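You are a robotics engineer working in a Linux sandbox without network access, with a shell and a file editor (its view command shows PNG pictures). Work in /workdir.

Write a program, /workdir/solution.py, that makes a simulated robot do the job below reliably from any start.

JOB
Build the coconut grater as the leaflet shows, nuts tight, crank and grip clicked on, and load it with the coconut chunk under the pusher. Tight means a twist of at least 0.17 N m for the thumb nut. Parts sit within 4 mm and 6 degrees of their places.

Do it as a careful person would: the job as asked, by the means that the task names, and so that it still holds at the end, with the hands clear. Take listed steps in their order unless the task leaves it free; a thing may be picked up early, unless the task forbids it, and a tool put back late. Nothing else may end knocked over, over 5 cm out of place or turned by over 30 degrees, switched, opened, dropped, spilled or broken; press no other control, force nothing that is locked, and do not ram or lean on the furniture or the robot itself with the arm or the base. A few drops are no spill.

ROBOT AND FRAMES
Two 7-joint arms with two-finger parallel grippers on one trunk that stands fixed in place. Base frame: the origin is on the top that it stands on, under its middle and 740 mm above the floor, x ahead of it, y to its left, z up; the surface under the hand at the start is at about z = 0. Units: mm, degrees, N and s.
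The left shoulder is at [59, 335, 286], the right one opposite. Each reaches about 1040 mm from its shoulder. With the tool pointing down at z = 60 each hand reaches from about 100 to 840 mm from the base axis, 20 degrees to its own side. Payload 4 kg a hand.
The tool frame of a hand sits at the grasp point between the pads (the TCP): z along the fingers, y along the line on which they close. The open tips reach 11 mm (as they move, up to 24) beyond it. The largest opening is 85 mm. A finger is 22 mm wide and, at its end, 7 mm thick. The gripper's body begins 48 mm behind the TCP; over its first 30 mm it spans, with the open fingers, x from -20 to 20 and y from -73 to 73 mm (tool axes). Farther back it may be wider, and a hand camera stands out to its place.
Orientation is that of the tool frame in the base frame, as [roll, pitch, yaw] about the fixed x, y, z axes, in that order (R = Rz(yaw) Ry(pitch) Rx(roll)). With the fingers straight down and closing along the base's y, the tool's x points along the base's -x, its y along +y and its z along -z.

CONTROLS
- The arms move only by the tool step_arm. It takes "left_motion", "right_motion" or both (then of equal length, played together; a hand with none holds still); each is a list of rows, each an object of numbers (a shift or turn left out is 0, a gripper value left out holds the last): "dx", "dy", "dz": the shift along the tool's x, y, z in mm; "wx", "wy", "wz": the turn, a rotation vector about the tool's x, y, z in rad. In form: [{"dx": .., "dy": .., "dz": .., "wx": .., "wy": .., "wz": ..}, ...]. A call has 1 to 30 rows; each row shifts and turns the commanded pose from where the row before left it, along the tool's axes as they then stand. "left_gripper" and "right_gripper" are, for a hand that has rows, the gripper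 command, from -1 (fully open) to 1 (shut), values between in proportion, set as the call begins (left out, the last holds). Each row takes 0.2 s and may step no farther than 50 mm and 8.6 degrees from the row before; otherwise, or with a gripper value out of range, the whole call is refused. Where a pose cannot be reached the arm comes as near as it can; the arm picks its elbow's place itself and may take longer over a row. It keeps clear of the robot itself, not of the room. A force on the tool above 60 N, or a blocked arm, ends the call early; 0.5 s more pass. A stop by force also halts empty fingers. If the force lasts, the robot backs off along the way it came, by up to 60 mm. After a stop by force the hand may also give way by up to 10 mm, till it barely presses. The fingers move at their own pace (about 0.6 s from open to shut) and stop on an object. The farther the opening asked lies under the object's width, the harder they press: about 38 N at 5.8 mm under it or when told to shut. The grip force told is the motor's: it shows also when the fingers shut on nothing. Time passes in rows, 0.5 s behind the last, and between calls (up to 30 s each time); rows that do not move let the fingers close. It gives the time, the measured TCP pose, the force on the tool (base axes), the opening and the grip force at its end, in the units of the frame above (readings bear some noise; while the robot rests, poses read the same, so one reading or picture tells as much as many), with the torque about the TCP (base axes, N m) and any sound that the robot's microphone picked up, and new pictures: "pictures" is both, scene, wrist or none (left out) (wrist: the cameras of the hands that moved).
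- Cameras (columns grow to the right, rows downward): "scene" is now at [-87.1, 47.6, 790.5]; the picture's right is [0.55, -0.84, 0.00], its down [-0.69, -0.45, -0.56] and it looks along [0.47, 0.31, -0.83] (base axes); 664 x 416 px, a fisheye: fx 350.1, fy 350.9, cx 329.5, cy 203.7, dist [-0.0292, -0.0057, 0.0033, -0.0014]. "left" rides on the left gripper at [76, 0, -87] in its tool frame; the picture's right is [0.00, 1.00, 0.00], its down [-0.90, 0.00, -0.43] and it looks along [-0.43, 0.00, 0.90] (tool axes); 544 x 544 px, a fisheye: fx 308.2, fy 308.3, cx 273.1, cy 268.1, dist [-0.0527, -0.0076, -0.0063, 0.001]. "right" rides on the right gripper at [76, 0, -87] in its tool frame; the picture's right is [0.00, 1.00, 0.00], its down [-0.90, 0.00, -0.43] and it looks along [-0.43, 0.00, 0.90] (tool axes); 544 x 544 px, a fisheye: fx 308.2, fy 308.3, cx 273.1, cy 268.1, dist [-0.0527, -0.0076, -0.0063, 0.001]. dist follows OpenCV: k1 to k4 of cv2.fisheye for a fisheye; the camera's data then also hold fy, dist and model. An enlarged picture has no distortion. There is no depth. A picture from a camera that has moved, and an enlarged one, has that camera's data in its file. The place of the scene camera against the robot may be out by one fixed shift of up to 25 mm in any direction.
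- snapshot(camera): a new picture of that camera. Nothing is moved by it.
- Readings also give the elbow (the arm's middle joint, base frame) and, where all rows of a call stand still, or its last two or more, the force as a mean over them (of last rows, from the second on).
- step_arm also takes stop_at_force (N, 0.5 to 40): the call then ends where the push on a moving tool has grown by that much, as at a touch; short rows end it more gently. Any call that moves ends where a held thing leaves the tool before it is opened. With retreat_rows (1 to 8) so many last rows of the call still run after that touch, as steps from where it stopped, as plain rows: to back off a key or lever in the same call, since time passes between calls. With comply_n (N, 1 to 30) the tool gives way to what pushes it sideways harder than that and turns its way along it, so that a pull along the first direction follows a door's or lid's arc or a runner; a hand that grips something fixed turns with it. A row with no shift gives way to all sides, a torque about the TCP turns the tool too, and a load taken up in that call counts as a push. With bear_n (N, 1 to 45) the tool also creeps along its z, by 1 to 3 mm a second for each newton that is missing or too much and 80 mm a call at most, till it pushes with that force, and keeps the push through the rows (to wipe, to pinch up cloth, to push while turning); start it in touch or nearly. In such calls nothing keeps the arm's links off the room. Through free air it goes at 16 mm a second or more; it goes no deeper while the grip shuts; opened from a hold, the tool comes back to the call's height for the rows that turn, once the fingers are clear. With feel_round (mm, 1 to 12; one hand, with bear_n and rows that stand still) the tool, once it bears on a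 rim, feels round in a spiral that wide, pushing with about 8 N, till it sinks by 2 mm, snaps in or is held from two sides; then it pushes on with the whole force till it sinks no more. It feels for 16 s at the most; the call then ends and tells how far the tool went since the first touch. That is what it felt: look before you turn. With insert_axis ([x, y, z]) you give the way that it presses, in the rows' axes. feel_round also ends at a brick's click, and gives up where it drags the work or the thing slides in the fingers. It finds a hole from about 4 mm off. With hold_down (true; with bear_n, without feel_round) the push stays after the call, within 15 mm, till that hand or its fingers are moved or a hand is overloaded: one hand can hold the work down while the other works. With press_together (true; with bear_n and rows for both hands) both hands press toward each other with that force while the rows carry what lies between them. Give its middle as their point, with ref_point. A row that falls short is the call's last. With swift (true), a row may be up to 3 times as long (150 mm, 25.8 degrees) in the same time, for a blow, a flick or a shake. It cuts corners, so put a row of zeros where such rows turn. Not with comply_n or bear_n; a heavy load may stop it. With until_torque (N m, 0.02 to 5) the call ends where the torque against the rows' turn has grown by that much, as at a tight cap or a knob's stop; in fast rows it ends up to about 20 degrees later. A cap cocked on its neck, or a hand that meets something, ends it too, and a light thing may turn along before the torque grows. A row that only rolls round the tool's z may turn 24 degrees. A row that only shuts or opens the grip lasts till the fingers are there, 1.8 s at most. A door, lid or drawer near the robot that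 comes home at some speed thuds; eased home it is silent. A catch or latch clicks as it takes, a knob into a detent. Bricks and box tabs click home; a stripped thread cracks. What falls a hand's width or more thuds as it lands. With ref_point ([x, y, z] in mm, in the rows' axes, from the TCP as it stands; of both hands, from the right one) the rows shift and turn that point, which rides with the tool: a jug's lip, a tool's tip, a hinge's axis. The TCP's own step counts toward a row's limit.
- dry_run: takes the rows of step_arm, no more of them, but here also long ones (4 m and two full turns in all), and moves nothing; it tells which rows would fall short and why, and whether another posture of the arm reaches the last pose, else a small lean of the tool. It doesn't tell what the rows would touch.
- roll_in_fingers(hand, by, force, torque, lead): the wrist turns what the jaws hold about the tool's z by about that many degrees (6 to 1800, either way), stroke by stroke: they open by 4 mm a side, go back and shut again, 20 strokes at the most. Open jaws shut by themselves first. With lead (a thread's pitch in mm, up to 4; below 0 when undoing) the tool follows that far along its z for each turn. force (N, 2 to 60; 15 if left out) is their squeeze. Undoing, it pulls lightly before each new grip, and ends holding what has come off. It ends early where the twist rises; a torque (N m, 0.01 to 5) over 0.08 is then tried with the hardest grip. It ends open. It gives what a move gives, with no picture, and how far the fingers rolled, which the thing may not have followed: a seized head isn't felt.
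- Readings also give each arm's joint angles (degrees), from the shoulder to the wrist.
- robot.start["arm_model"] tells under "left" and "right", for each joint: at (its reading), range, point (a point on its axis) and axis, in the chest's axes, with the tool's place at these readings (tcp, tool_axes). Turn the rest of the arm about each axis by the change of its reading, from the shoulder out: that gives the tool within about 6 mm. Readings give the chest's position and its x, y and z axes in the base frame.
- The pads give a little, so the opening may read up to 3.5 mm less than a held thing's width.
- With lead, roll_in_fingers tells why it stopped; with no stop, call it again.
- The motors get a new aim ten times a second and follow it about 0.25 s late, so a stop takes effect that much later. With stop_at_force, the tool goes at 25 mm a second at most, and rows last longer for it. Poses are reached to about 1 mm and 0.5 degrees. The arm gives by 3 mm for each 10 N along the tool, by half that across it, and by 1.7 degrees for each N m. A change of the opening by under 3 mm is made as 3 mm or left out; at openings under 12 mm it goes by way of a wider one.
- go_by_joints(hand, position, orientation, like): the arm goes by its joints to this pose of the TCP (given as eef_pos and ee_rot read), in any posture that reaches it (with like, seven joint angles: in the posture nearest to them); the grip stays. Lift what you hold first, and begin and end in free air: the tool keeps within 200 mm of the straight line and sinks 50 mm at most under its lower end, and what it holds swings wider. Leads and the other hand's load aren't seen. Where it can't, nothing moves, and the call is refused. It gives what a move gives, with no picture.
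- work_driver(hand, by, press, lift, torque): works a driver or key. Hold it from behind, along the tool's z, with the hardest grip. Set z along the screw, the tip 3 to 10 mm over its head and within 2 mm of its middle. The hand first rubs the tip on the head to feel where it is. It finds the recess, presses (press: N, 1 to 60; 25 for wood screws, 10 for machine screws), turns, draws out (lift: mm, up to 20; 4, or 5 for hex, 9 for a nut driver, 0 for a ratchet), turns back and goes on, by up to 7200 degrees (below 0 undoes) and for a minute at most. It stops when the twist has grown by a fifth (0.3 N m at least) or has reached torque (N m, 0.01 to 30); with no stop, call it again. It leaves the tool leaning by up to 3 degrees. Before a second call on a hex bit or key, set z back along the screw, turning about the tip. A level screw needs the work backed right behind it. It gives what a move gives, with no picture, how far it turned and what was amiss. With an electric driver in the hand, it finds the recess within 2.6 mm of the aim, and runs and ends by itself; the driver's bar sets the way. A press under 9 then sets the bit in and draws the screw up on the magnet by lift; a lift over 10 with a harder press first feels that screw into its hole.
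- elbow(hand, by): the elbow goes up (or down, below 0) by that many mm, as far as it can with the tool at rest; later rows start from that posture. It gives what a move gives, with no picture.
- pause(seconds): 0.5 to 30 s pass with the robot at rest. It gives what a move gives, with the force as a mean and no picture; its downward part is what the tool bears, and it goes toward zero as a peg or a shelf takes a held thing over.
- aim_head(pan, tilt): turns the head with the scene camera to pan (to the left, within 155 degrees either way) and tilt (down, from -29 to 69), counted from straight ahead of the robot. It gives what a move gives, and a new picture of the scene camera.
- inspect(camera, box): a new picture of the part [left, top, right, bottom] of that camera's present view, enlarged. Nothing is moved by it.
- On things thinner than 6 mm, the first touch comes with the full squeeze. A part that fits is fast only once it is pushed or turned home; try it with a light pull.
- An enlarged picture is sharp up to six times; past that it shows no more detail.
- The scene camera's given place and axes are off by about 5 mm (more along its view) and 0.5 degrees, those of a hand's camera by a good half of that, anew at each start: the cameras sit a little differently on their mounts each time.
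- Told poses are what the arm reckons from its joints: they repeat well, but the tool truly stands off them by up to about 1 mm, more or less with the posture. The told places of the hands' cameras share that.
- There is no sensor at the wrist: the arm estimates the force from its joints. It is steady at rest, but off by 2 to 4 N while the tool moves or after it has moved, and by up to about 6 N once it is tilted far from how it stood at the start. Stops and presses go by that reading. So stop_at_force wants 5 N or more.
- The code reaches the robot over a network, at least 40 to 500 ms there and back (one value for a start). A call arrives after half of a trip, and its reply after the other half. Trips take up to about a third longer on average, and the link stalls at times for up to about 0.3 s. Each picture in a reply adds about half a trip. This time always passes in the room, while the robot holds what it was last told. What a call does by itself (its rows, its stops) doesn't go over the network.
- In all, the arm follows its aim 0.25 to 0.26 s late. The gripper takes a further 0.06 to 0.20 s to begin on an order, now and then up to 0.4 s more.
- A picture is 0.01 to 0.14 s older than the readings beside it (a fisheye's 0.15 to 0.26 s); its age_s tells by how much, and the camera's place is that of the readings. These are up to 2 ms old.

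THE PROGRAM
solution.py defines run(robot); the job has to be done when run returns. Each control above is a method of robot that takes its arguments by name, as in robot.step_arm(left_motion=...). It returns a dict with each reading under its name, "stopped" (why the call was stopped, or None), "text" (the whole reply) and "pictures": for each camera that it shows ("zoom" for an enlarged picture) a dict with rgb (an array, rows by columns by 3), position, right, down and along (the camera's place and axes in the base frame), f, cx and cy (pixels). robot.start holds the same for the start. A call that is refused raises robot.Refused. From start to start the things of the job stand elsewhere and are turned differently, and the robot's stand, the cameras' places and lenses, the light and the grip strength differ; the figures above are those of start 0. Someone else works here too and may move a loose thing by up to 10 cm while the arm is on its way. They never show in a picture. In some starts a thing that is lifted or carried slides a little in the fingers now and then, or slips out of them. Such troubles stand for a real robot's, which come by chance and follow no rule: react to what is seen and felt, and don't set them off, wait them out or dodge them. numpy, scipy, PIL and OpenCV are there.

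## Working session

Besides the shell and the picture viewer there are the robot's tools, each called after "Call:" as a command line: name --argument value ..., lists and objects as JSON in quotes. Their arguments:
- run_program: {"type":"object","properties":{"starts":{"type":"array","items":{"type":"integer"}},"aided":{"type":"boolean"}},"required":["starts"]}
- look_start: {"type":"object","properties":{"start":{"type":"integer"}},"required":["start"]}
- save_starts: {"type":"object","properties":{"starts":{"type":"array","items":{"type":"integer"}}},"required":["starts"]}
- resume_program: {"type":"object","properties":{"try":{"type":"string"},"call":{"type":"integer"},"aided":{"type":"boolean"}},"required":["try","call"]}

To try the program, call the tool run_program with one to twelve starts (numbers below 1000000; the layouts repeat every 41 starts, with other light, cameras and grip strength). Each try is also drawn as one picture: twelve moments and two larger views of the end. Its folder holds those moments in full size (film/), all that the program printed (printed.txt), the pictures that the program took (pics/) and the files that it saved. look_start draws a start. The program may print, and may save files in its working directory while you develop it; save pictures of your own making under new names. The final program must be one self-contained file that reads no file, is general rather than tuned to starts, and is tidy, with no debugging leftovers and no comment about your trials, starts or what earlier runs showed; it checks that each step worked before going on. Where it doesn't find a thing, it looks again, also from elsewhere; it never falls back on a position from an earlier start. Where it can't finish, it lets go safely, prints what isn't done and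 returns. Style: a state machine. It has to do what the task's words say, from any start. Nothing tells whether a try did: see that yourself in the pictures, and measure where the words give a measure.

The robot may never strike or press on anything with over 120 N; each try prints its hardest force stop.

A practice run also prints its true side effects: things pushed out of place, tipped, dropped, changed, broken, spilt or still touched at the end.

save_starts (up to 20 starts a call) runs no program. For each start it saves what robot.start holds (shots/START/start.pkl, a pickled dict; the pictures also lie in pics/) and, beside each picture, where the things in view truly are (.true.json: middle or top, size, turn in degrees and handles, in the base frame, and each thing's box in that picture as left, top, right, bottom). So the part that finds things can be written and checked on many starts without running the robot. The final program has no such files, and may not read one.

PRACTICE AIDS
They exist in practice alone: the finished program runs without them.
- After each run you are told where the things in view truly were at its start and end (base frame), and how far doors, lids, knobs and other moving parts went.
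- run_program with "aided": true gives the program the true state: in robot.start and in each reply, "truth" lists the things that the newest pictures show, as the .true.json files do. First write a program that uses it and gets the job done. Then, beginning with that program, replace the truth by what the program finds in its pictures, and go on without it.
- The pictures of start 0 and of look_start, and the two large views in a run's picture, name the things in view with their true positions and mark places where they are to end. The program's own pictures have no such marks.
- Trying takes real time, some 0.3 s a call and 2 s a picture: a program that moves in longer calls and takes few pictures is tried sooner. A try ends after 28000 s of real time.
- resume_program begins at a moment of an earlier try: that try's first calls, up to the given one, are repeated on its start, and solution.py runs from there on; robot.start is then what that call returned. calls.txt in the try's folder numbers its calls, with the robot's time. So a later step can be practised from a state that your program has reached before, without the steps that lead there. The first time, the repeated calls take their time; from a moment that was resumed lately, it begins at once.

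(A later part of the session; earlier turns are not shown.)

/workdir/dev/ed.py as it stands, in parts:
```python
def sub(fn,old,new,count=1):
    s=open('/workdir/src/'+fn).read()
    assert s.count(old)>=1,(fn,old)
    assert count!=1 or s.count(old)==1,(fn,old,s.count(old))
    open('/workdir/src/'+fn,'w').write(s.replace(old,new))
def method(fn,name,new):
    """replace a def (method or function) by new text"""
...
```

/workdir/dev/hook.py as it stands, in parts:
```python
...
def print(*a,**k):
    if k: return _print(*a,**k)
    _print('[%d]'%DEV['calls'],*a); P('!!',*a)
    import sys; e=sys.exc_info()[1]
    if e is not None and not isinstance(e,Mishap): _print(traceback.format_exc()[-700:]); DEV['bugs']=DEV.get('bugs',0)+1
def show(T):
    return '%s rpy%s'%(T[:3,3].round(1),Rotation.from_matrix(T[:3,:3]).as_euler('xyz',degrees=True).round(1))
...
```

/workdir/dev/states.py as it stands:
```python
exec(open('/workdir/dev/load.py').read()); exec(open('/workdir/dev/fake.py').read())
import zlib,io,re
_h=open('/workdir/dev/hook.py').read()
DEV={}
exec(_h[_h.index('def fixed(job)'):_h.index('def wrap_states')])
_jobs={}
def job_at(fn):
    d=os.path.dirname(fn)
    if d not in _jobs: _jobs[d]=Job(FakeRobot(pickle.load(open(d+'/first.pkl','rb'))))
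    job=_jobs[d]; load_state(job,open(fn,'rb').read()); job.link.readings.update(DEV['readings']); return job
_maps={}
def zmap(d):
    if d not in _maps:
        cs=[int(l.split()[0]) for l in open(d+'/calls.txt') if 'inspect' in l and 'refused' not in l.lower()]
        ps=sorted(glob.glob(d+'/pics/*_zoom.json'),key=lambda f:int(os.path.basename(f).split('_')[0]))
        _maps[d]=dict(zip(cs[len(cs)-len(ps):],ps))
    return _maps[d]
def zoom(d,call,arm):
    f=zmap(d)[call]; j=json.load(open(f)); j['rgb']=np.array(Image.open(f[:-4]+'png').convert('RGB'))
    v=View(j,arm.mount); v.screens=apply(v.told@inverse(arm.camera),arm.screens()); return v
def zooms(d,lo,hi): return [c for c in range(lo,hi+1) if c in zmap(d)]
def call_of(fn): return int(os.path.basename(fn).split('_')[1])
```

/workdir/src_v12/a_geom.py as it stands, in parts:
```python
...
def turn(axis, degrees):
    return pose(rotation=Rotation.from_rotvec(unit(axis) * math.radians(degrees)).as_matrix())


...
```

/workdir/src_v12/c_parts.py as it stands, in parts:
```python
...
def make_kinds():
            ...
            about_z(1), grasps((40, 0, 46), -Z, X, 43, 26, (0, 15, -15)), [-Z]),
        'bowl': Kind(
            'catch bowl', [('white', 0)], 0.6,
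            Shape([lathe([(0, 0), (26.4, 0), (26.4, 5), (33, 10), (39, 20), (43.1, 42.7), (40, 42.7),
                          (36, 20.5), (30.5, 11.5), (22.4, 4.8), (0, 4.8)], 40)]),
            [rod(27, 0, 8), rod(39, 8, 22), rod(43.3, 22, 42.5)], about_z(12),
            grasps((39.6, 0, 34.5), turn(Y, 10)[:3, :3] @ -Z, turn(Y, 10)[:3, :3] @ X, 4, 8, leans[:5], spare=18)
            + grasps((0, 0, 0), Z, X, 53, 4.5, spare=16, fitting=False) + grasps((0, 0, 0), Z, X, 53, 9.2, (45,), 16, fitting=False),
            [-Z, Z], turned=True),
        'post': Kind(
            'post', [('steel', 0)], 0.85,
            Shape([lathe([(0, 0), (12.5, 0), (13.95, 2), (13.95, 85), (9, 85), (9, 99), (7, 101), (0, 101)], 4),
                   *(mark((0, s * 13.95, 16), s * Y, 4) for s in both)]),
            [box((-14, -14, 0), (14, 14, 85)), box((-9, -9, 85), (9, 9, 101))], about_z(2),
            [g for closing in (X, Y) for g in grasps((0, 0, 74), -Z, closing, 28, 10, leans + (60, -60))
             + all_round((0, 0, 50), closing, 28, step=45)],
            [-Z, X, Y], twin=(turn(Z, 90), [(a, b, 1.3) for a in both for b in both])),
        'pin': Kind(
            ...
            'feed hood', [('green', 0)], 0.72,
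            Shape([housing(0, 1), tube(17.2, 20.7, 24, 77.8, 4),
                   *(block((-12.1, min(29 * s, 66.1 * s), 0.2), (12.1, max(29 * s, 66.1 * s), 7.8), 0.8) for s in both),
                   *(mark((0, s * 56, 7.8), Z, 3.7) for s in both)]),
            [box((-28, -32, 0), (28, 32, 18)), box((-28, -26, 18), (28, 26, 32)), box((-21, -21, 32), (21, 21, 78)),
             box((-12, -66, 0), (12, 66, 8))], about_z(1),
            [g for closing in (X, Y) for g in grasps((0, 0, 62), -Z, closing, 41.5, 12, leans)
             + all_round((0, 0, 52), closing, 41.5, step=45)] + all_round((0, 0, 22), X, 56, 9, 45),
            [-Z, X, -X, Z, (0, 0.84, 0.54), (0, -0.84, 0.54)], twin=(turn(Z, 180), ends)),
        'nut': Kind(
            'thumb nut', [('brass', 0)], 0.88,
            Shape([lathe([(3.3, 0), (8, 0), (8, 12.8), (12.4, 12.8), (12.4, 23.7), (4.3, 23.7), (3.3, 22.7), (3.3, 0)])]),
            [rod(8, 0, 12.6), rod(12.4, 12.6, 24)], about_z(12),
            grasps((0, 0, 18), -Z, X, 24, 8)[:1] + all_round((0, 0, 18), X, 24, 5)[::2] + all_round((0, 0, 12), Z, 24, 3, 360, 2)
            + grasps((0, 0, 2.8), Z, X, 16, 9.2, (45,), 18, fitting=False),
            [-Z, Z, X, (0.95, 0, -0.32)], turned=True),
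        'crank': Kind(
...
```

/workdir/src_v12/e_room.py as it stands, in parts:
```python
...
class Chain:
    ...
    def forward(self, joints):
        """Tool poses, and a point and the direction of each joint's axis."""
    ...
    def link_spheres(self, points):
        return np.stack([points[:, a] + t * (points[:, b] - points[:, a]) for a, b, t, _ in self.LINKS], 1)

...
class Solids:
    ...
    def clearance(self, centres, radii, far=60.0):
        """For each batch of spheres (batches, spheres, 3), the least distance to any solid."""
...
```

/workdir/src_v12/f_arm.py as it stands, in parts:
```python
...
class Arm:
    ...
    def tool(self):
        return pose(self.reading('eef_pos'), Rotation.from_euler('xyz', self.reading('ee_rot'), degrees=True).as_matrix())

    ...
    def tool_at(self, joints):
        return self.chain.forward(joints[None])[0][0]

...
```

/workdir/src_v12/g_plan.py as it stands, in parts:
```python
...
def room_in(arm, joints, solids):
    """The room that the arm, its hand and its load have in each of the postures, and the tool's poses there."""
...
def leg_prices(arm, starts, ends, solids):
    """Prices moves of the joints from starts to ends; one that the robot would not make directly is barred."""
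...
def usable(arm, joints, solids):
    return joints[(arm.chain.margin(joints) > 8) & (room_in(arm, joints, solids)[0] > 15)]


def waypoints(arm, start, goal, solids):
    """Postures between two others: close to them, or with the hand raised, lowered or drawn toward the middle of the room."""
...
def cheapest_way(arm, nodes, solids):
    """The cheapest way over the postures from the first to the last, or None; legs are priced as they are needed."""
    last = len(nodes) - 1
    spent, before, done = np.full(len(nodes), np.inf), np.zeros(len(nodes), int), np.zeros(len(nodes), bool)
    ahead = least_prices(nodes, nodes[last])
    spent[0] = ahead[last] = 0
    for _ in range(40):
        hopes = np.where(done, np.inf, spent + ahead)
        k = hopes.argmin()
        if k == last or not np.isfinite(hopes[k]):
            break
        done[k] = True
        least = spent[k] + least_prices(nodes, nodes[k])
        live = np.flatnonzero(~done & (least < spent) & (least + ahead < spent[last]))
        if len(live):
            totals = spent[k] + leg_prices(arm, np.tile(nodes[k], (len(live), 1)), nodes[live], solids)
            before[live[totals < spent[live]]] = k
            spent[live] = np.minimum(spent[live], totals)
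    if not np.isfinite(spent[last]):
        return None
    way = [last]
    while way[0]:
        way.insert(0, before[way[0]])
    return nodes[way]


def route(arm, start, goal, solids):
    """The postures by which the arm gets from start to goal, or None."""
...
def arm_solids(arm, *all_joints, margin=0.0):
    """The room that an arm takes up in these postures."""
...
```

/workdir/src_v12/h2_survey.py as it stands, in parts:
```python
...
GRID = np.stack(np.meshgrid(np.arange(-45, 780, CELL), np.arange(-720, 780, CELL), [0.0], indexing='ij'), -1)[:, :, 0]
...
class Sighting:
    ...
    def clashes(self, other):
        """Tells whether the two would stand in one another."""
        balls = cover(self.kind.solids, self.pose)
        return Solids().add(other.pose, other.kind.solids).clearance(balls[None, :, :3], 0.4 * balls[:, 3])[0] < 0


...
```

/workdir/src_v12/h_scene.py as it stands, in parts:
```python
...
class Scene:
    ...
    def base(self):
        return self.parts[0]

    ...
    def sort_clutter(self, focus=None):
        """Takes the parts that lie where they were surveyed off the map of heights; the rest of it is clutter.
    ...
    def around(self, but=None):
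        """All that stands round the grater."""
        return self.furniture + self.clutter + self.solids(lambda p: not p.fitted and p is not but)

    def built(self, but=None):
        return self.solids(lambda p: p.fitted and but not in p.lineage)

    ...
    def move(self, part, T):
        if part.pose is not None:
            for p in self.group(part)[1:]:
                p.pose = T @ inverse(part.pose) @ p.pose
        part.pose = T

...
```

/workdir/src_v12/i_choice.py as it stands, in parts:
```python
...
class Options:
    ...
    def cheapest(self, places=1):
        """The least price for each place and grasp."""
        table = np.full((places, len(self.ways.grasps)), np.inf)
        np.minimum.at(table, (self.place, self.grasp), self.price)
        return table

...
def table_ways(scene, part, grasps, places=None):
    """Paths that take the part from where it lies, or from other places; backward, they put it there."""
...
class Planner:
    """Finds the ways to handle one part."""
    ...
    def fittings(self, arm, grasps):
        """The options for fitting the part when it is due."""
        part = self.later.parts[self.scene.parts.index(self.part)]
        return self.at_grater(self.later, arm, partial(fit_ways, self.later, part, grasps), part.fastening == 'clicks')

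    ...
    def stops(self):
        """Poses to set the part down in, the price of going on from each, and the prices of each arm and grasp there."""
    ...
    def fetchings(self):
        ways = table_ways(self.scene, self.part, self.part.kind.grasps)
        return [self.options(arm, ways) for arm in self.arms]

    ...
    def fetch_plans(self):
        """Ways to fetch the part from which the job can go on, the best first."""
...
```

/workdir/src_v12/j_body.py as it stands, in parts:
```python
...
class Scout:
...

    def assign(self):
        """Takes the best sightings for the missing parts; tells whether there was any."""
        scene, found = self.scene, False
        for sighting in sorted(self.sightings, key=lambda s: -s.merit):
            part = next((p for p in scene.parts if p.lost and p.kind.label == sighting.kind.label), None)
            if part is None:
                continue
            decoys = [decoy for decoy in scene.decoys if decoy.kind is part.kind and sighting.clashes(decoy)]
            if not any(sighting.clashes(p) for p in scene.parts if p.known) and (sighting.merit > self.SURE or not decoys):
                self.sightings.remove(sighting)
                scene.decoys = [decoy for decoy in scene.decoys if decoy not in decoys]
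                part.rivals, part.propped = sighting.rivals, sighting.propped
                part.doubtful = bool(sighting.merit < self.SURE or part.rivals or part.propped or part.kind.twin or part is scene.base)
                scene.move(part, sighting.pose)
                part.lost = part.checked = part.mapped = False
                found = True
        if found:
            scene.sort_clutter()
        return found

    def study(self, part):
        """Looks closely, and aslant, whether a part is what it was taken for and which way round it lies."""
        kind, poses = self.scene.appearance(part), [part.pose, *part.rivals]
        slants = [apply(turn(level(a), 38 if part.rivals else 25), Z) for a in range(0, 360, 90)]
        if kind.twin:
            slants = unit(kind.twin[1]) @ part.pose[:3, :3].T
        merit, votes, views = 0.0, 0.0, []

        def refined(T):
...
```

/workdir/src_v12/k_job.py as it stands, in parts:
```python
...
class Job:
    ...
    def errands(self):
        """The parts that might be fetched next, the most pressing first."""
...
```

```bash
cd /workdir && cat > /tmp/ed1.py <<'E'
exec(open('/workdir/dev/ed.py').read())
sub('c_parts.py',"""            [-Z, X, -X, Z, (0, 0.84, 0.54), (0, -0.84, 0.54)], twin=(turn(Z, 180), ends)),""",
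"""            [-Z, Z, *(np.multiply(down, (s, s, 1)) for down in (X, (0.99, 0, 0.16), (0, 0.84, 0.54)) for s in both)],
            twin=(turn(Z, 180), ends)),""")
sub('c_parts.py',"""            [-Z, Z], turned=True),
        'post'""","""            [-Z, Z, (0.84, 0, -0.55)], turned=True),
        'post'""")
method('j_body.py','assign','''    def assign(self):
        """Takes the best sightings for the missing parts; tells whether there was any.

        A part that has fallen may lie against the grater, or where it has knocked another part away.
        """
        scene, found = self.scene, False
        for sighting in sorted(self.sightings, key=lambda s: -s.merit):
            part = next((p for p in scene.parts if p.lost and p.kind.label == sighting.kind.label), None)
            if part is None:
                continue
            decoys = [decoy for decoy in scene.decoys if decoy.kind is part.kind and sighting.clashes(decoy)]
            ousted = [p for p in scene.parts if p.known and sighting.clashes(p)]
            fallen = part.trace is not None and all(p.kind is not part.kind for p in ousted)
            if (fallen or not ousted) and (sighting.merit > self.SURE or not decoys + ousted):
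                for p in ousted:
                    if not p.fitted and np.linalg.norm(sighting.middle - part.trace) > 8:
                        p.lost, p.trace = True, p.middle
                self.sightings.remove(sighting)
                scene.decoys = [decoy for decoy in scene.decoys if decoy not in decoys]
                part.rivals, part.propped = sighting.rivals, sighting.propped
                part.doubtful = bool(sighting.merit < self.SURE or part.rivals or part.propped or part.kind.twin or part is scene.base)
                scene.move(part, sighting.pose)
                part.lost = part.checked = part.mapped = False
                found = True
        if found:
            scene.sort_clutter()
        return found
''')
E
python3 /tmp/ed1.py; cat dev/lg.sh; dev/lg.sh 50 17 100 200 170 | head -90
```

```text
#!/bin/bash
# lg.sh run start from to
awk -v a=$3 -v b=$4 '{c=substr($1,2)+0; if(c>=a&&c<=b) print}' /workdir/runs/$(printf %03d $1)_start$2/log.txt | sed -e 's/np.float64//g' -e 's/  */ /g' -e "s/stopped in row \([0-9]*\) ([a-z]* hand): /stop\1 /" -e 's/the force on the tool changed by as much as was asked.*/force/' | cut -c1-${5:-170}
[100 297s] blob [528. 336.] 696 bowl 0.98 err[1. 0.5 0.7] y-105.0 t180 #50
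[101 297s] blob [286. 278.] 34 none #51
[101 297s] CHOOSE 
[101 297s] APPROACH catch bowl 
[103 305s] GRASP catch bowl left 79.0 [0.35, 0.61, -0.71]
[105 307s] locate bowl 0.60 d[-0.9 -0.2 0.3] r[0. 0. 0.] err[0.1 0.3 0.9] y-105.0 t180 #52
[107 309s] locate bowl 0.66 d[1.4 0.1 0. ] r[0. 0. 0.] err[1.5 0.3 1. ] y-105.0 t180 #53
[108 312s] step left 10 {'t_force': 10} [523.4, 329.5, 54.7] F [0.1, -3.2, -2.2] w 69.3 0.0 
[109 314s] step left 3 {'gripper': 1.0} [524.6, 329.1, 59.6] F [0.9, -1.5, 7.5] w 50.8 42.2 
[109 314s] LIFT catch bowl 
[111 318s] CARRY catch bowl 
[112 318s] locate bowl 0.62 d[ 0.2 0.3 -0.3] r[-0.2 0.4 0. ] err[0.3 0.3 0.7] y-105.0 t180 #54
[117 330s] SET_DOWN catch bowl left 56.0 [-0.64, -0.63, -0.44]
[118 330s] locate bowl 0.68 d[0.3 0.2 0.3] r[-0.1 0.1 0.2] err[ 0.8 0.6 -0.5] y7.0 t71 #55
[120 335s] step left 8 {'t_force': 7} [81.0, -144.5, 34.5] F [0.4, -1.7, 0.7] w 50.8 42.2 
[125 342s] locate bowl 0.31 d[ 6.3 8.8 -0.1] r[ 0. -0. 1.9] err[1.4 1.6 6.9] y26.0 t55 #56
[125 342s] CHOOSE 
[125 342s] SEARCH 
[136 368s] blob [ 56. -169.] 757 bowl 0.33 err[ -6.2 -8.4 -11.7] y26.0 t55 #57
[140 376s] blob [ 47. -379.] 969 bowl 0.23 err[ 5.3 -160. -11.6] y26.0 t55 #58
[141 376s] blob [ 49. -160.] 816 bowl 0.42 err[ -7.5 -7.3 -11.6] y26.0 t55 #59
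[142 376s] blob [ 37. -286.] 30 none #60
[143 376s] blob [ 87. -295.] 22 none #61
[144 376s] blob [ 103. -321.] 22 none #62
[148 385s] blob [ 262. -209.] 1514 bowl 0.25 err[201.9 -27.4 -11.6] y26.0 t55 #63
[149 385s] blob [ 47. -174.] 673 bowl 0.36 err[ -7.4 -5.5 -11.6] y26.0 t55 #64
[150 385s] blob [ 383. -171.] 117 none #65
[154 394s] blob [ 265. -201.] 1436 bowl 0.28 err[191.1 -51.5 -11.7] y26.0 t55 #66
[155 394s] blob [ 45. -155.] 849 bowl 0.29 err[ 5.2 -7.2 -11.7] y26.0 t55 #67
[156 394s] blob [ 392. -408.] 358 none #68
[157 394s] blob [ 274. -353.] 160 none #69
[159 405s] go left dq 69 off 5.0 [ 35. -5. -4. 103. -4. 87. 141.] [235.3, 153.1, 355.7] []
[164 411s] blob [ 400. -293.] 2076 bowl 0.12 err[ 344.3 -175.5 -11.7] y26.0 t55 #70
[165 411s] blob [ 252. -212.] 1462 bowl 0.29 err[220.6 -28.2 -11.7] y26.0 t55 #71
[166 411s] blob [ 452. -172.] 127 none #72
[167 411s] blob [ 380. -172.] 103 none #73
[168 411s] blob [573. 9.] 11 none #74
[173 420s] blob [ 347. -247.] 4069 bowl 0.27 err[ 340.4 -108.6 -11.7] y26.0 t55 #75
[174 420s] blob [ 383. -407.] 271 bowl 0.07 err[ 326.8 -227.9 -11.6] y26.0 t55 #76
[175 420s] blob [ 262. -351.] 178 none #77
[176 420s] blob [ 380. -166.] 108 none #78
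[180 426s] blob [286. 277.] 34 none #79
[181 426s] blob [572. 8.] 16 none #80
[187 440s] blob [276. 278.] 72 none #81
[191 447s] blob [283. 278.] 50 none #82
[196 459s] blob [ 264. -205.] 1454 bowl 0.23 err[187.8 -53.7 -11.7] y26.0 t55 #83
[197 459s] blob [ 43. -158.] 916 bowl 0.32 err[-20.6 7.4 -11.6] y26.0 t55 #84
[198 459s] blob [ 383. -169.] 121 none #85
```

```bash
cd /workdir && sed -n 280,312p src/i_choice.py; cat dev/t53.py dev/t57.py; dev/lg.sh 50 15 225 260 200
```

```text
                for k in np.intersect1d(fetch.grasp, fitting.grasp):
                    a, b = fetch.grasp == k, fitting.grasp == k
                    onward[a] = (effort(fetch.last[a], fitting.first[b]) + fitting.price[b]).min(1)
                plans += fetch.plans(onward)
        cramped = min((plan.price for plan in plans), default=np.inf) > CRAMPED
        if cramped and not self.part.fitted and any(len(fetch.path) for fetch in fetchings):
            _, onward, there = self.stops()
            for fetch, prices in zip(fetchings, there):
                plans += fetch.plans((prices + onward[:, None]).min(0, initial=np.inf)[fetch.grasp])
                if self.due and self.part.upset and np.isfinite(onward).any():
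                    plans += fetch.plans(TUMBLE_PRICE - 20 * fetch.ways.paths[fetch.path, 1, 2, 2])
        return sorted(plans, key=lambda plan: plan.price)

    def carry_plans(self, arm, grasp):
        """Ways to fit or set down the part that the arm holds, the best first."""
        plans = self.fittings(arm, [grasp]).plans() if self.due and grasp.fitting else []
        if not plans or plans[0].price > CRAMPED / 2 + SET_DOWN_PRICE:
            places, onward, _ = self.stops()
            for fall in (0, 7, 15):
                ways = table_ways(self.scene, self.part, [grasp], shift(0, 0, fall) @ places)
                ways.paths = ways.paths[:, ::-1]
                putting = self.options(arm, ways)
                plans += putting.plans(np.minimum(onward, 2 * TUMBLE_PRICE)[putting.place], places)
                if plans:
                    break
            if len(places) and self.part.upset and all(plan.price > TUMBLE_PRICE for plan in plans):
                ways, spots = tumble_ways(self.scene, self.part, grasp, places[0, :3, 3] * (1, 1, 0))
                plans += self.options(arm, ways).plans(TUMBLE_PRICE, spots)
        return sorted(plans, key=lambda plan: plan.price)


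def building_price(scene, arms, base):
    """The price of the hardest sideways fitting with the base at that pose, were no loose part in the way."""
exec(open('/workdir/dev/states.py').read())
def carry_check(fn):
    job=job_at(fn); part,arm,grasp=job.part,job.arm,job.plan.grasp
    t=time.time()
    plans=Planner(job.scene,part,job.arms).carry_plans(arm,replace(grasp,tool=inverse(part.held),fitting=grasp.fitting))
    other=job.body.other(arm)
    solids=job.scene.around()+job.scene.built()+arm_solids(other,other.joints)
    print(fn,part.kind.label,len(plans),'plans %.1fs'%(time.time()-t))
    for p in plans[:4]:
        t=time.time(); w=route(arm,arm.joints,p.first,solids)
        print('   spot' if p.spot is not None else '   fit','%.1f'%p.price,None if w is None else len(w),'%.1fs'%(time.time()-t))
for fn in sys.argv[1:]:
    if 'CARRY' in fn: carry_check(fn)
    else:
        job=job_at(fn); t=time.time()
        for part in job.errands():
            plans=Planner(job.scene,part,job.arms).fetch_plans(); print(fn,part.kind.label,len(plans),'%.1fs'%(time.time()-t))
            if plans: break
exec(open('/workdir/dev/states.py').read())
np.set_printoptions(precision=0,suppress=True,linewidth=200)
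job=job_at(sys.argv[1])
for part in job.errands():
    plans=Planner(job.scene,part,job.arms).fetch_plans()
    if plans: break
print(part.kind.label,part.middle,len(plans))
for p in plans[:8]:
    arm=p.arm; other=job.body.other(arm); solids=job.scene.around()+job.scene.built()+arm_solids(other,other.rest)
    t=time.time(); w=route(arm,arm.rest,p.first,solids)
    T=arm.tool_at(p.first)
    print(arm.side,'%.1f'%p.price,np.degrees(p.first),T[:3,3],(100*T[:3,2]),'room %.0f'%room_in(arm,p.first[None],solids)[0][0],None if w is None else len(w),'%.1fs'%(time.time()-t))
    for q in w or []: print('     ',np.degrees(q),arm.tool_at(q)[:3,3])
[226 519s] go left dq 57 off 5.6 [ 12. 2. -6. 122. 13. 82. -14.] [217.0, 354.0, 262.2] []
[228 523s] locate hood 0.94 d[ 1.8 -1.6 -0.1] r[0. 0. 0.2] err[ 0.3 -1.2 -0.2] y116.0 t0 #101
[228 523s] merit 1.31
[228 523s] locate hood 0.88 d[0. 0. 0.] r[0. 0. 0.] err[ 0.3 -1.2 -0.2] y116.0 t0 #102
[228 523s] merit 1.22
[228 523s] preference 111
[228 523s] CHOOSE 
[228 523s] APPROACH crank grip 
[230 533s] GRASP crank grip left 8.6 [-0.0, 0.04, -1.0]
[232 535s] locate grip 0.97 d[-1. 0.6 -0.3] r[-0. 0. -0.1] err[-1.2 -1.2 -0.1] y-89.0 t88 #103
[234 537s] locate grip 0.98 d[-0.1 0.2 -0.2] r[-0. -0. -0.] err[-1.2 -1. -0.3] y-89.0 t88 #104
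[235 540s] step left 10 {'t_force': 10} [300.0, -0.6, 28.7] F [0.8, -1.4, 1.2] w 35.6 0.1 
[236 541s] step left 3 {'gripper': 1.0} [300.0, -0.5, 29.0] F [1.1, -1.9, 1.2] w 20.1 36.5 
[236 541s] LIFT crank grip 
[238 546s] CARRY crank grip 
[239 546s] locate grip 0.82 d[-0.6 0.7 -0.2] r[-0.2 0.1 0.1] err[-0.7 -0.3 -1.2] y-92.0 t88 #105
[240 554s] SET_DOWN crank grip left 7.8 [-0.15, 0.21, -0.97]
[241 554s] locate grip 0.89 d[-0.1 -0.3 -0.3] r[ 0. -0. -0.] err[-0.8 0.8 -1. ] y-55.0 t87 #106
[243 559s] step left 8 {'t_force': 7} [169.2, 44.6, 28.1] F [-0.3, 1.1, 5.5] w 20.1 36.5 
[248 565s] locate grip 0.87 d[-0.3 0.1 -0.5] r[-0. 0. 0.2] err[-1.4 0.2 -0. ] y-56.0 t88 #107
[248 565s] CHOOSE 
[248 565s] MAP crank grip 
[260 590s] go left dq 29 off 5.3 [ 5. -2. -8. 87. -2. 107. -149.] [282.9, 268.5, 434.1] []
```

```bash
cd /workdir && dev/lg.sh 50 11 205 262 200 | grep -v locate | head -60; ls runs/050_start11 | grep state_02
```

```text
[205 475s] step right 10 {'t_force': 10} [99.0, 164.1, 26.4] F [-1.1, 2.7, 0.1] w 32.0 0.1 
[206 477s] step right 3 {'gripper': 1.0} [99.4, 164.6, 26.9] F [-1.1, 3.0, 0.5] w 18.2 40.4 
[206 477s] LIFT lock pin 
[208 481s] CARRY lock pin 
[212 493s] ALIGN lock pin right 1.9 [0.26, 0.01, -0.97]
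[215 493s] INSERT lock pin 
[216 495s] lag [ 0. -0.2 -0.3] 0.7 0.5 deg
[218 500s] lag [ 0. -0.3 -0.6] -0.9 0.4 deg
[218 500s] step right 23 {'t_force': 8} [326.4, 255.7, 49.8] F [-5.8, 1.8, -1.0] w 18.2 40.7 
[218 500s] RELEASE lock pin 
[222 507s] VERIFY lock pin 
[223 507s] CHOOSE 
[223 507s] APPROACH drum cradle 
[223 507s] !! approach: there is no way to the drum cradle
[223 507s] RECOVER drum cradle 
[224 513s] CHOOSE 
[224 513s] APPROACH drum cradle 
[224 513s] !! approach: there is no way to the drum cradle
[224 513s] RECOVER drum cradle 
[225 519s] CHOOSE 
[225 519s] APPROACH drum cradle 
[228 540s] GRASP drum cradle right 13.9 [-0.56, 0.43, -0.71]
[233 546s] step right 9 {'t_force': 10} [171.7, 390.8, 75.8] F [-1.1, 2.1, -0.1] w 20.1 0.2 
[234 547s] step right 3 {'gripper': 1.0} [170.9, 389.8, 76.0] F [-2.1, 1.7, 0.1] w 5.3 39.3 
[234 547s] LIFT drum cradle 
[236 551s] CARRY drum cradle 
[238 561s] SET_DOWN drum cradle right 10.0 [-0.0, 0.73, -0.68]
[241 566s] step right 8 {'t_force': 7} [382.3, 527.9, 76.9] F [-4.5, 4.1, 2.1] w 5.3 38.8 
[246 572s] CHOOSE 
[246 572s] APPROACH drum cradle 
[246 572s] !! approach: there is no way to the drum cradle
[246 572s] RECOVER drum cradle 
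[247 581s] CHOOSE 
[247 581s] APPROACH drum cradle 
[247 581s] !! approach: there is no way to the drum cradle
[247 581s] RECOVER drum cradle 
[248 590s] CHOOSE 
[248 590s] APPROACH drum cradle 
[248 590s] !! approach: there is no way to the drum cradle
[248 590s] RECOVER drum cradle 
[249 600s] CHOOSE 
[249 600s] APPROACH drum cradle 
[250 616s] GRASP drum cradle right 17.0 [-0.01, 0.71, -0.71]
[255 622s] step right 9 {'t_force': 10} [462.5, 450.7, 75.8] F [-3.3, 2.0, 0.5] w 20.1 0.0 
[256 624s] step right 3 {'gripper': 1.0} [463.5, 450.9, 76.8] F [-3.7, 2.5, 2.7] w 5.3 39.1 
[256 624s] LIFT drum cradle 
[258 628s] CARRY drum cradle 
[262 641s] SET_DOWN drum cradle right 14.1 [-0.5, 0.49, -0.71]
state_0200_GRASP.pkl
state_0208_CARRY.pkl
state_0212_ALIGN.pkl
state_0215_INSERT.pkl
state_0218_RELEASE.pkl
state_0222_VERIFY.pkl
state_0223_CHOOSE.pkl
state_0223_RECOVER.pkl
state_0224_CHOOSE.pkl
state_0224_RECOVER.pkl
state_0225_CHOOSE.pkl
state_0228_GRASP.pkl
state_0236_CARRY.pkl
state_0246_CHOOSE.pkl
state_0246_RECOVER.pkl
state_0247_CHOOSE.pkl
state_0247_RECOVER.pkl
state_0248_CHOOSE.pkl
state_0248_RECOVER.pkl
state_0249_CHOOSE.pkl
state_0250_GRASP.pkl
state_0258_CARRY.pkl
state_0270_CHOOSE.pkl
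state_0275_GRASP.pkl
state_0283_CARRY.pkl
state_0287_ALIGN.pkl
state_0293_INSERT.pkl
state_0296_RELEASE.pkl
```

```bash
cd /workdir && export OMP_NUM_THREADS=1; (python3 dev/t57.py runs/050_start11/state_0223_CHOOSE.pkl; python3 dev/t57.py runs/050_start11/state_0246_CHOOSE.pkl ) 2>&1 | grep -v '^      ' ; grep -n "cradle" runs/050_start11/log.txt | grep -i "blob\|drop" | head -5; dev/lg.sh 50 15 150 226 200 | grep -v "locate\|go " | head -50
```

```text
drum cradle [215. 408.  35.] 4
left 3.1 [-17.  26.   0. 121.   5.  62.   6.] [258. 413. 131.] [-47.  -6. -88.] room 42 1 0.0s
left 3.2 [ -2.  26.  20. 121.  -2.  61.  16.] [258. 413. 131.] [-47.  -6. -88.] room 42 1 0.0s
left 7.6 [  32.   47.   77.  122.  -29.   73. -123.] [258. 413. 131.] [-47.  -6. -88.] room 42 1 0.0s
left 7.8 [  16.   31.   46.  122.  -13.   63. -149.] [258. 413. 131.] [-47.  -6. -88.] room 42 1 0.0s
drum cradle [423. 504.  35.] 8
left 1.9 [-26.  25.   0. 109.  -0.  46.  70.] [423. 504. 140.] [   0.    0. -100.] room 60 1 0.0s
left 2.1 [-11.  25.  20. 110. -12.  47.  81.] [423. 504. 140.] [   0.    0. -100.] room 60 1 0.0s
left 2.2 [-13.  31.   0. 101.  15.  57.  48.] [440. 488. 137.] [-19.  18. -97.] room 56 1 0.0s
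left 2.3 [  0.  32.  20. 102.   3.  56.  60.] [440. 488. 137.] [-19.  18. -97.] room 56 1 0.0s
left 3.8 [ -26.   25.    0.  109.   -0.   46. -110.] [423. 504. 140.] [   0.    0. -100.] room 59 1 0.0s
left 4.0 [ -40.   26.  -20.  109.   12.   47. -122.] [423. 504. 140.] [   0.    0. -100.] room 59 1 0.0s
left 4.1 [ -13.   31.    0.  101.   15.   57. -132.] [440. 488. 137.] [-19.  18. -97.] room 56 1 0.0s
left 4.3 [   0.   32.   20.  102.    3.   56. -120.] [440. 488. 137.] [-19.  18. -97.] room 56 1 0.0s
5:[15 28s]   blob [215. 376.] 1802 cradle 1.09 err[-0.6  0.4  0.1] y-82.0 t0 #3
[151 379s] VERIFY lock pin 
[152 379s] CHOOSE 
[152 379s] APPROACH drum cradle 
[156 392s] GRASP drum cradle left 2.2 [-0.26, 0.01, -0.97]
[161 399s] step left 10 {'t_force': 10} [309.9, 320.0, 36.7] F [1.2, -0.9, 0.9] w 72.5 0.0 
[162 400s] step left 3 {'gripper': 1.0} [309.9, 320.0, 36.8] F [1.1, -0.9, 1.5] w 56.1 36.8 
[162 400s] LIFT drum cradle 
[164 405s] CARRY drum cradle 
[166 407s] ALIGN drum cradle left 0.7 [-0.25, -0.02, -0.97]
[172 412s] INSERT drum cradle 
[173 414s] lag [-0. -0.3 -0. ] -0.0 0.3 deg
[173 414s] TESTDROP drum cradle INSERT [409. 93. 161.]
[174 415s] lag [ 0.1 0. -0. ] -0.1 0.1 deg
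[174 415s] !! insert: test drop
[174 415s] RECOVER drum cradle 
[176 420s] step left 14 {'t_force': 25} [403.2, 91.9, 229.8] F [0.4, -1.5, 0.3] w 72.5 0.0 
[176 420s] CHOOSE 
[176 420s] SEARCH 
[180 427s] blob [493. 96.] 180 none #80
[181 427s] blob [322. 88.] 167 cradle 0.23 err[-61.4 -10.3 -98.7] y-87.0 t0 #81
[183 429s] merit 1.14
[183 429s] CHOOSE 
[183 429s] APPROACH grater drum 
[186 440s] GRASP grater drum right 2.0 [-0.5, 0.5, -0.71]
[191 446s] step right 9 {'t_force': 10} [440.9, -42.8, 94.5] F [0.3, 1.0, 1.1] w 31.9 0.2 
[192 448s] step right 3 {'gripper': 1.0} [441.2, -43.0, 94.7] F [1.2, 0.7, 1.5] w 12.1 36.7 
[192 448s] LIFT grater drum 
[194 452s] CARRY grater drum 
[198 461s] ALIGN grater drum right 0.6 [-0.53, 0.68, -0.5]
[201 461s] INSERT grater drum 
[202 464s] lag [-0.7 -0.1 0. ] 0.5 0.2 deg
[203 468s] lag [-0.2 -0.5 0. ] -4.0 0.6 deg
[203 468s] step right 16 {'t_force': 8} [418.8, 33.2, 157.2] F [-0.8, 0.7, 7.4] w 12.1 36.9 
[203 468s] RELEASE grater drum 
[207 474s] VERIFY grater drum 
[208 474s] CHOOSE 
[208 474s] APPROACH feed hood 
[211 485s] GRASP feed hood right 8.6 [-0.23, 0.44, -0.87]
[215 489s] !! grasp: the feed hood is not where it was
[215 489s] RECOVER feed hood 
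[217 494s] step right 12 {'t_force': 25} [225.7, 375.8, 163.7] F [-0.3, 1.6, -0.2] w 55.5 0.0 
[217 494s] CHOOSE 
[217 494s] SEARCH 
[223 508s] blob [114. 440.] 882 hood 1.21 err[-1.5 0.5 -0.1] y116.0 t0 #99
[224 508s] blob [ 83. 475.] 29 none #100
[224 508s] CHOOSE 
[224 508s] STUDY 
```

```bash
cd /workdir && ls runs/050_start15/ | head -50; ls runs/050_start15/film
```

```text
L001_group.jpg
L002_group.jpg
L039_post.jpg
L040_post.jpg
L041_base.jpg
L042_cradle.jpg
L043_cradle.jpg
L044_hood.jpg
L045_hood.jpg
L046_bowl.jpg
L047_bowl.jpg
L048_bowl.jpg
L049_bowl.jpg
L050_base.jpg
L051_base.jpg
L052_base.jpg
L053_bowl.jpg
L054_post.jpg
L055_post.jpg
L056_post.jpg
L057_post.jpg
L058_base.jpg
L059_base.jpg
L060_base.jpg
L061_post.jpg
L062_pin.jpg
L063_pin.jpg
L064_pin.jpg
L065_pin.jpg
L066_pin.jpg
L067_pin.jpg
L068_base.jpg
L069_base.jpg
L070_base.jpg
L071_pin.jpg
L072_cradle.jpg
L073_cradle.jpg
L074_cradle.jpg
L075_cradle.jpg
L076_base.jpg
L077_post.jpg
L078_post.jpg
L079_post.jpg
L082_cradle.jpg
L083_cradle.jpg
L084_cradle.jpg
L085_cradle.jpg
L086_drum.jpg
L087_drum.jpg
L088_drum.jpg
00_0s.png
01_26s.png
02_66s.png
03_111s.png
04_146s.png
05_192s.png
06_248s.png
07_306s.png
08_384s.png
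09_474s.png
10_590s.png
11_665s.png
```

```bash
cd /workdir && export OMP_NUM_THREADS=1; cat > dev/t63.py <<'E'
exec(open('/workdir/dev/states.py').read())
np.set_printoptions(precision=0,suppress=True,linewidth=200)
for fn in sys.argv[1:]:
    job=job_at(fn)
    for arm in job.arms:
        other=job.body.other(arm); solids=job.scene.around()+job.scene.built()+arm_solids(other,other.joints)
        print(arm.side,'resting',arm.resting,np.degrees(arm.joints),arm.tool[:3,3],'rest',np.degrees(arm.rest),arm.tool_at(arm.rest)[:3,3],'room here %.0f rest %.0f'%tuple(room_in(arm,np.array([arm.joints,arm.rest]),solids)[0]), 'shunned',len(arm.shunned))
        if not arm.resting:
            t=time.time(); w=route(arm,arm.joints,arm.rest,solids); print('   park',None if w is None else len(w),'%.1fs'%(time.time()-t))
    for part in job.errands():
        plans=Planner(job.scene,part,job.arms).fetch_plans()
        if plans: break
    for p in plans[:2]:
        arm=p.arm; other=job.body.other(arm); solids=job.scene.around()+job.scene.built()+arm_solids(other,other.rest)
        w=route(arm,arm.joints,p.first,solids); print('   ',arm.side,None if w is None else len(w))
E
python3 dev/t63.py runs/050_start11/state_0223_CHOOSE.pkl runs/050_start11/state_0246_CHOOSE.pkl; sed -n 220,226p runs/050_start11/calls.txt | cut -c1-250; grep -n "^\[22[3-5] " runs/050_start11/log.txt | cut -c1-200; cat src/f_arm.py | sed -n 30,135p
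```

```text
left resting True [ -1. -15.  -1.  68.  -0.  92.   0.] [380. 329. 628.] rest [ -0. -15.   0.  68.   0.  92.   0.] [380. 328. 628.] room here 60 rest 60 shunned 0
right resting False [ 67.  50. -20.  64.  36.  69.  86.] [296. 256. 150.] rest [  0. -15.  -0.  68.  -0.  92.  -0.] [ 380. -329.  628.] room here 47 rest 5 shunned 0
   park None 0.6s
    left 1
    left 1
left resting True [ -1. -15.  -1.  68.  -0.  92.   0.] [380. 329. 628.] rest [ -0. -15.   0.  68.   0.  92.   0.] [380. 328. 628.] room here 60 rest 60 shunned 0
right resting False [ 50.  62. -24.  56.  -8.  24.  40.] [382. 451. 150.] rest [  0. -15.  -0.  68.  -0.  92.  -0.] [ 380. -329.  628.] room here 53 rest 5 shunned 0
   park None 0.5s
    left 1
    left 1
220 503.2 s step_arm
221 505.0 s step_arm
222 506.8 s step_arm
223 506.8 s inspect
224 513.0 s step_arm
225 518.9 s step_arm
226 536.0 s go_by_joints
200:[223 507s]   locate pin 0.82 d[ 0.3 -0.  -0. ] r[2.6 0.4 0.4] err[-0.5  0.3 -0.8] y-90.0 t3 #103
201:[223 507s] CHOOSE  
202:[223 507s] APPROACH drum cradle 
203:[223 507s] !! approach: there is no way to the drum cradle
204:[223 507s] RECOVER drum cradle 
205:[224 513s] CHOOSE  
206:[224 513s] APPROACH drum cradle 
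207:[224 513s] !! approach: there is no way to the drum cradle
208:[224 513s] RECOVER drum cradle 
209:[225 519s] CHOOSE  
210:[225 519s] APPROACH drum cradle 
    return between(A, B, np.cumsum(weights) / weights.sum())


def paced(A, B, stride):
    count = math.ceil(max(gap(A, B)[0] / stride, gap(A, B)[1] / 3, 1e-3))
    return between(A, B, np.arange(1, count + 1) / count)


class Arm:
    def __init__(self, link, side):
        self.link, self.side = link, side
        self.chain = Chain(link.readings, side)
        self.aim = self.tool
        self.lens = View(link.readings['pictures'][side])
        self.camera = inverse(self.tool) @ self.lens.told
        self.mount = np.eye(4)
        self.load = np.zeros((0, 4))
        self.way_out, self.shunned, self.balked = [], [], None
        self.rest = np.radians([0, -15, 0, 68, 0, 92, 0]) * self.chain.signs

    def reading(self, name):
        return np.array(self.link.readings[f'{self.side}_{name}'], float)

    @property
    def tool(self):
        return pose(self.reading('eef_pos'), Rotation.from_euler('xyz', self.reading('ee_rot'), degrees=True).as_matrix())

    @property
    def joints(self):
        return np.radians(self.reading('joint angles'))

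    @property
    def width(self):
        return float(np.clip(self.reading('grip_width'), 0, OPEN))

    @property
    def force(self):
        return self.reading('wrist_force')

    @property
    def resting(self):
        return bool(np.abs(self.joints - self.rest).max() < 0.2)

    def tool_at(self, joints):
        return self.chain.forward(joints[None])[0][0]

    def spheres(self):
        return np.concatenate([hand_spheres(self.width), self.load])

    def shuns(self, tools):
        """Tells which poses of the tool are like one that the robot has refused to go to."""
        like = np.zeros(tools.shape[:-2], bool)
        for T in self.shunned:
            like |= (np.linalg.norm((tools - T)[..., :3, 3], axis=-1) < 25) & ((tools * T)[..., :3, :3].sum((-1, -2)) > 2.93)
        return like

    def screens(self):
        """The triangles of the gripper, in its own frame."""
        return np.concatenate([linkage(self.width), Shape(pads(self.width)).triangles])

    def follow(self, poses, width=None, **options):
        """Goes through the poses, one a row. Tells why the arm was stopped, if it was."""
        if width is not None:
            options[f'{self.side}_gripper'] = float(np.clip(1 - 2 * width / OPEN, -1, 1))
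        for first in range(0, len(poses), 30):
            rows = []
            for T in poses[first:first + 30]:
                twist = to_twist(inverse(self.aim) @ T).round(7)
                rows.append(dict(zip(('dx', 'dy', 'dz', 'wx', 'wy', 'wz'), twist.tolist())))
                self.aim = T
            stopped = self.link.call('step_arm', **{f'{self.side}_motion': rows}, **options)['stopped']
            if stopped:
                self.aim = self.tool
                return stopped
        return None

    def glide(self, *targets, stride=28.0, width=None):
        """Goes through free air, straight from target to target."""
        poses = [T for A, B in zip((self.aim, *targets), targets) for T in eased(A, B, stride)]
        stopped = self.follow(poses + poses[-1:], width)
        if stopped or gap(self.tool, targets[-1])[0] > 4:
            self.aim = self.tool
            raise Mishap(f'the {self.side} arm did not get through')

    def feel(self, target, force, stride=5.0):
        """Goes slowly toward the target; tells whether something stopped it."""
        return bool(self.follow(paced(self.aim, target, stride), stop_at_force=force))

    def set_jaws(self, width):
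        self.follow([self.aim] * 3, width)

    def back_out(self):
        """Goes gently back along the way that the hand came in by."""
        self.aim, targets, self.way_out = self.tool, self.way_out, []
        return not any(self.feel(target, 25) for target in targets)

    def go(self, goal, more_legs=0):
        """Goes straight to a posture by the joints, in legs so short that the robot keeps to that way."""
        start, self.balked = self.joints, None
        count = math.ceil((np.abs(goal - start) / np.radians((40, 40, 40, 40, 40, 40, 80))).max()) + more_legs
        for joints in np.linspace(start, goal, count + 1)[1:]:
            T = self.tool_at(joints)
            angles = Rotation.from_matrix(T[:3, :3]).as_euler('xyz', degrees=True)
            try:
                stopped = self.link.call('go_by_joints', hand=self.side, position=T[:3, 3].tolist(),
                                         orientation=angles.tolist(), like=np.degrees(joints).tolist())['stopped']
```

```bash
cd /workdir && export OMP_NUM_THREADS=1; cat > dev/t64.py <<'E'
exec(open('/workdir/dev/states.py').read())
np.set_printoptions(precision=0,suppress=True,linewidth=200)
job=job_at(sys.argv[1]); arm=job.arms[1]; other=job.arms[0]; sc=job.scene
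solids=sc.around()+sc.built()+arm_solids(other,other.joints)
for name,s in (('furn',sc.furniture),('clutter',sc.clutter),('other',arm_solids(other,other.joints))):
    print(name,room_in(arm,np.linspace(arm.joints,arm.rest,11),s)[0])
tools,points,_=arm.chain.forward(arm.rest[None]); links=arm.chain.link_spheres(points)[0]
print([ (l.round().tolist(),r,round(sc.furniture.clearance(l[None,None],np.array([r]))[0])) for l,r in zip(links,arm.chain.radii)])
print('area y',GRID[sc.area][:,1].min(),GRID[sc.area][:,1].max())
nodes=usable(arm,waypoints(arm,arm.joints,arm.rest,solids),solids); print(len(nodes))
print(leg_prices(arm,np.tile(arm.rest,(len(nodes),1)),nodes,solids), room_in(arm,nodes,solids)[0])
print(leg_prices(arm,np.tile(arm.joints,(len(nodes),1)),nodes,solids))
for q in nodes[:3]: print(room_in(arm,np.linspace(arm.rest,q,11),solids)[0])
E
python3 dev/t64.py runs/050_start11/state_0223_CHOOSE.pkl; grep -n "radii" src/e_room.py
```

```text
furn [47. 50. 53. 57. 60. 45. 29. 16.  1. -3.  5.]
clutter [60. 60. 60. 60. 60. 60. 60. 60. 60. 60. 60.]
other [60. 60. 60. 60. 60. 60. 60. 60. 60. 60. 60.]
[([11.0, -335.0, 469.0], np.float64(58.0), 13), ([-16.0, -335.0, 570.0], np.float64(58.0), 13), ([-49.0, -335.0, 692.0], np.float64(66.0), 5), ([14.0, -334.0, 740.0], np.float64(57.0), 15), ([77.0, -332.0, 787.0], np.float64(57.0), 17), ([139.0, -331.0, 834.0], np.float64(57.0), 18), ([202.0, -329.0, 882.0], np.float64(62.0), 15), ([236.0, -329.0, 834.0], np.float64(52.0), 25), ([269.0, -329.0, 786.0], np.float64(52.0), 25)]
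area y -384.0 636.0
11
[inf inf inf inf inf inf inf  5. inf inf inf] [54. 45. 40. 60. 24. 53. 30. 21. 50. 52. 50.]
[ 1.  1.  1.  1.  1.  1.  1. inf  1.  1.  1.]
[ 5. -2. -2.  4. 16. 26. 37. 49. 60. 58. 54.]
[ 5. -0. -3. -2.  1.  7. 16. 23. 29. 37. 45.]
[ 5. -3. -0. 13. 28. 42. 60. 59. 54. 24. 40.]
20:        self.radii = np.array([link[3] for link in self.LINKS], float)
107:    def clearance(self, centres, radii, far=60.0):
113:        low, high = centres.min(1) - radii.max() - far, centres.max(1) + radii.max() + far
127:            least[near] = np.minimum(least[near], (distance - radii).min(1))
131:            least[near] = np.minimum(least[near], (distance - radii).min(1))
```

```bash
cd /workdir && export OMP_NUM_THREADS=1; cat > /tmp/ed2.py <<'E'
exec(open('/workdir/dev/ed.py').read())
sub('g_plan.py','''    """The cheapest way over the postures from the first to the last, or None; legs are priced as they are needed."""''',
'''    """A cheap way over the postures from the first to the last, or None; the search grows greedier as it goes on."""''')
sub('g_plan.py','''    for _ in range(40):
        hopes = np.where(done, np.inf, spent + ahead)''','''    for step in range(50):
        hopes = np.where(done, np.inf, spent + max(1, 3 * step - 33) * ahead)''')
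E
python3 /tmp/ed2.py; python3 dev/t63.py runs/050_start11/state_0223_CHOOSE.pkl runs/050_start11/state_0246_CHOOSE.pkl | grep park; cat > dev/t65.py <<'E'
exec(open('/workdir/dev/states.py').read())
np.set_printoptions(precision=1,suppress=True,linewidth=200)
job=job_at(sys.argv[1]); sc=job.scene; part=sc.due
print(part.kind.label,show(part.pose),'base',show(sc.base.pose),'area y',GRID[sc.area][:,1].min(),GRID[sc.area][:,1].max())
for p in sc.parts:
    if not p.fitted: print('   ',p.kind.label,p.middle)
pl=Planner(sc,part,job.arms)
ways=table_ways(sc,part,part.kind.grasps); print('ways',len(ways.paths),'finite',np.isfinite(ways.prices).sum(),np.sort(ways.prices)[:8])
for f in pl.fetchings():
    print(f.arm.side,'options',len(f.path),'grasps',np.unique(f.grasp),f.cheapest().min())
    fit=pl.fittings(f.arm,part.kind.grasps); print('   fit grasps',np.unique(fit.grasp),fit.cheapest().min())
places,onward,there=pl.stops(); print('places',len(places),'onward finite',np.isfinite(onward).sum())
E
python3 dev/t65.py runs/050_start15/state_0248_CHOOSE.pkl
```

```text
   park None 0.6s
   park None 0.5s
feed hood [122.3 435.8  -0.1] rpy[  0.    0.  116.2] base [406.1 131.7  -0.3] rpy[  0.    0.  -86.1] area y -510.0 483.0
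    feed hood [122.3 435.8  38.8]
    thumb nut [122.  -49.   11.8]
    thumb nut [ 420.7 -146.3   11.9]
    crank [105.8 188.4  10. ]
    crank grip [170.6  54.2  11. ]
    coconut chunk [242.3 215.5  11.7]
    pusher [247.3 -51.9  34.6]
ways 46 finite 0 [inf inf inf inf inf inf inf inf]
left options 0 grasps [] inf
   fit grasps [ 0  1  2  3  4  5  6  7 10 11 30 31 32 33 34 35 36 37 38 39 42 43] 0.07839836688889187
right options 0 grasps [] inf
   fit grasps [ 0  1  2  3  6  7 10 11 30 31 32 33 36 37 40 41] 0.17403342495596474
places 192 onward finite 135
```

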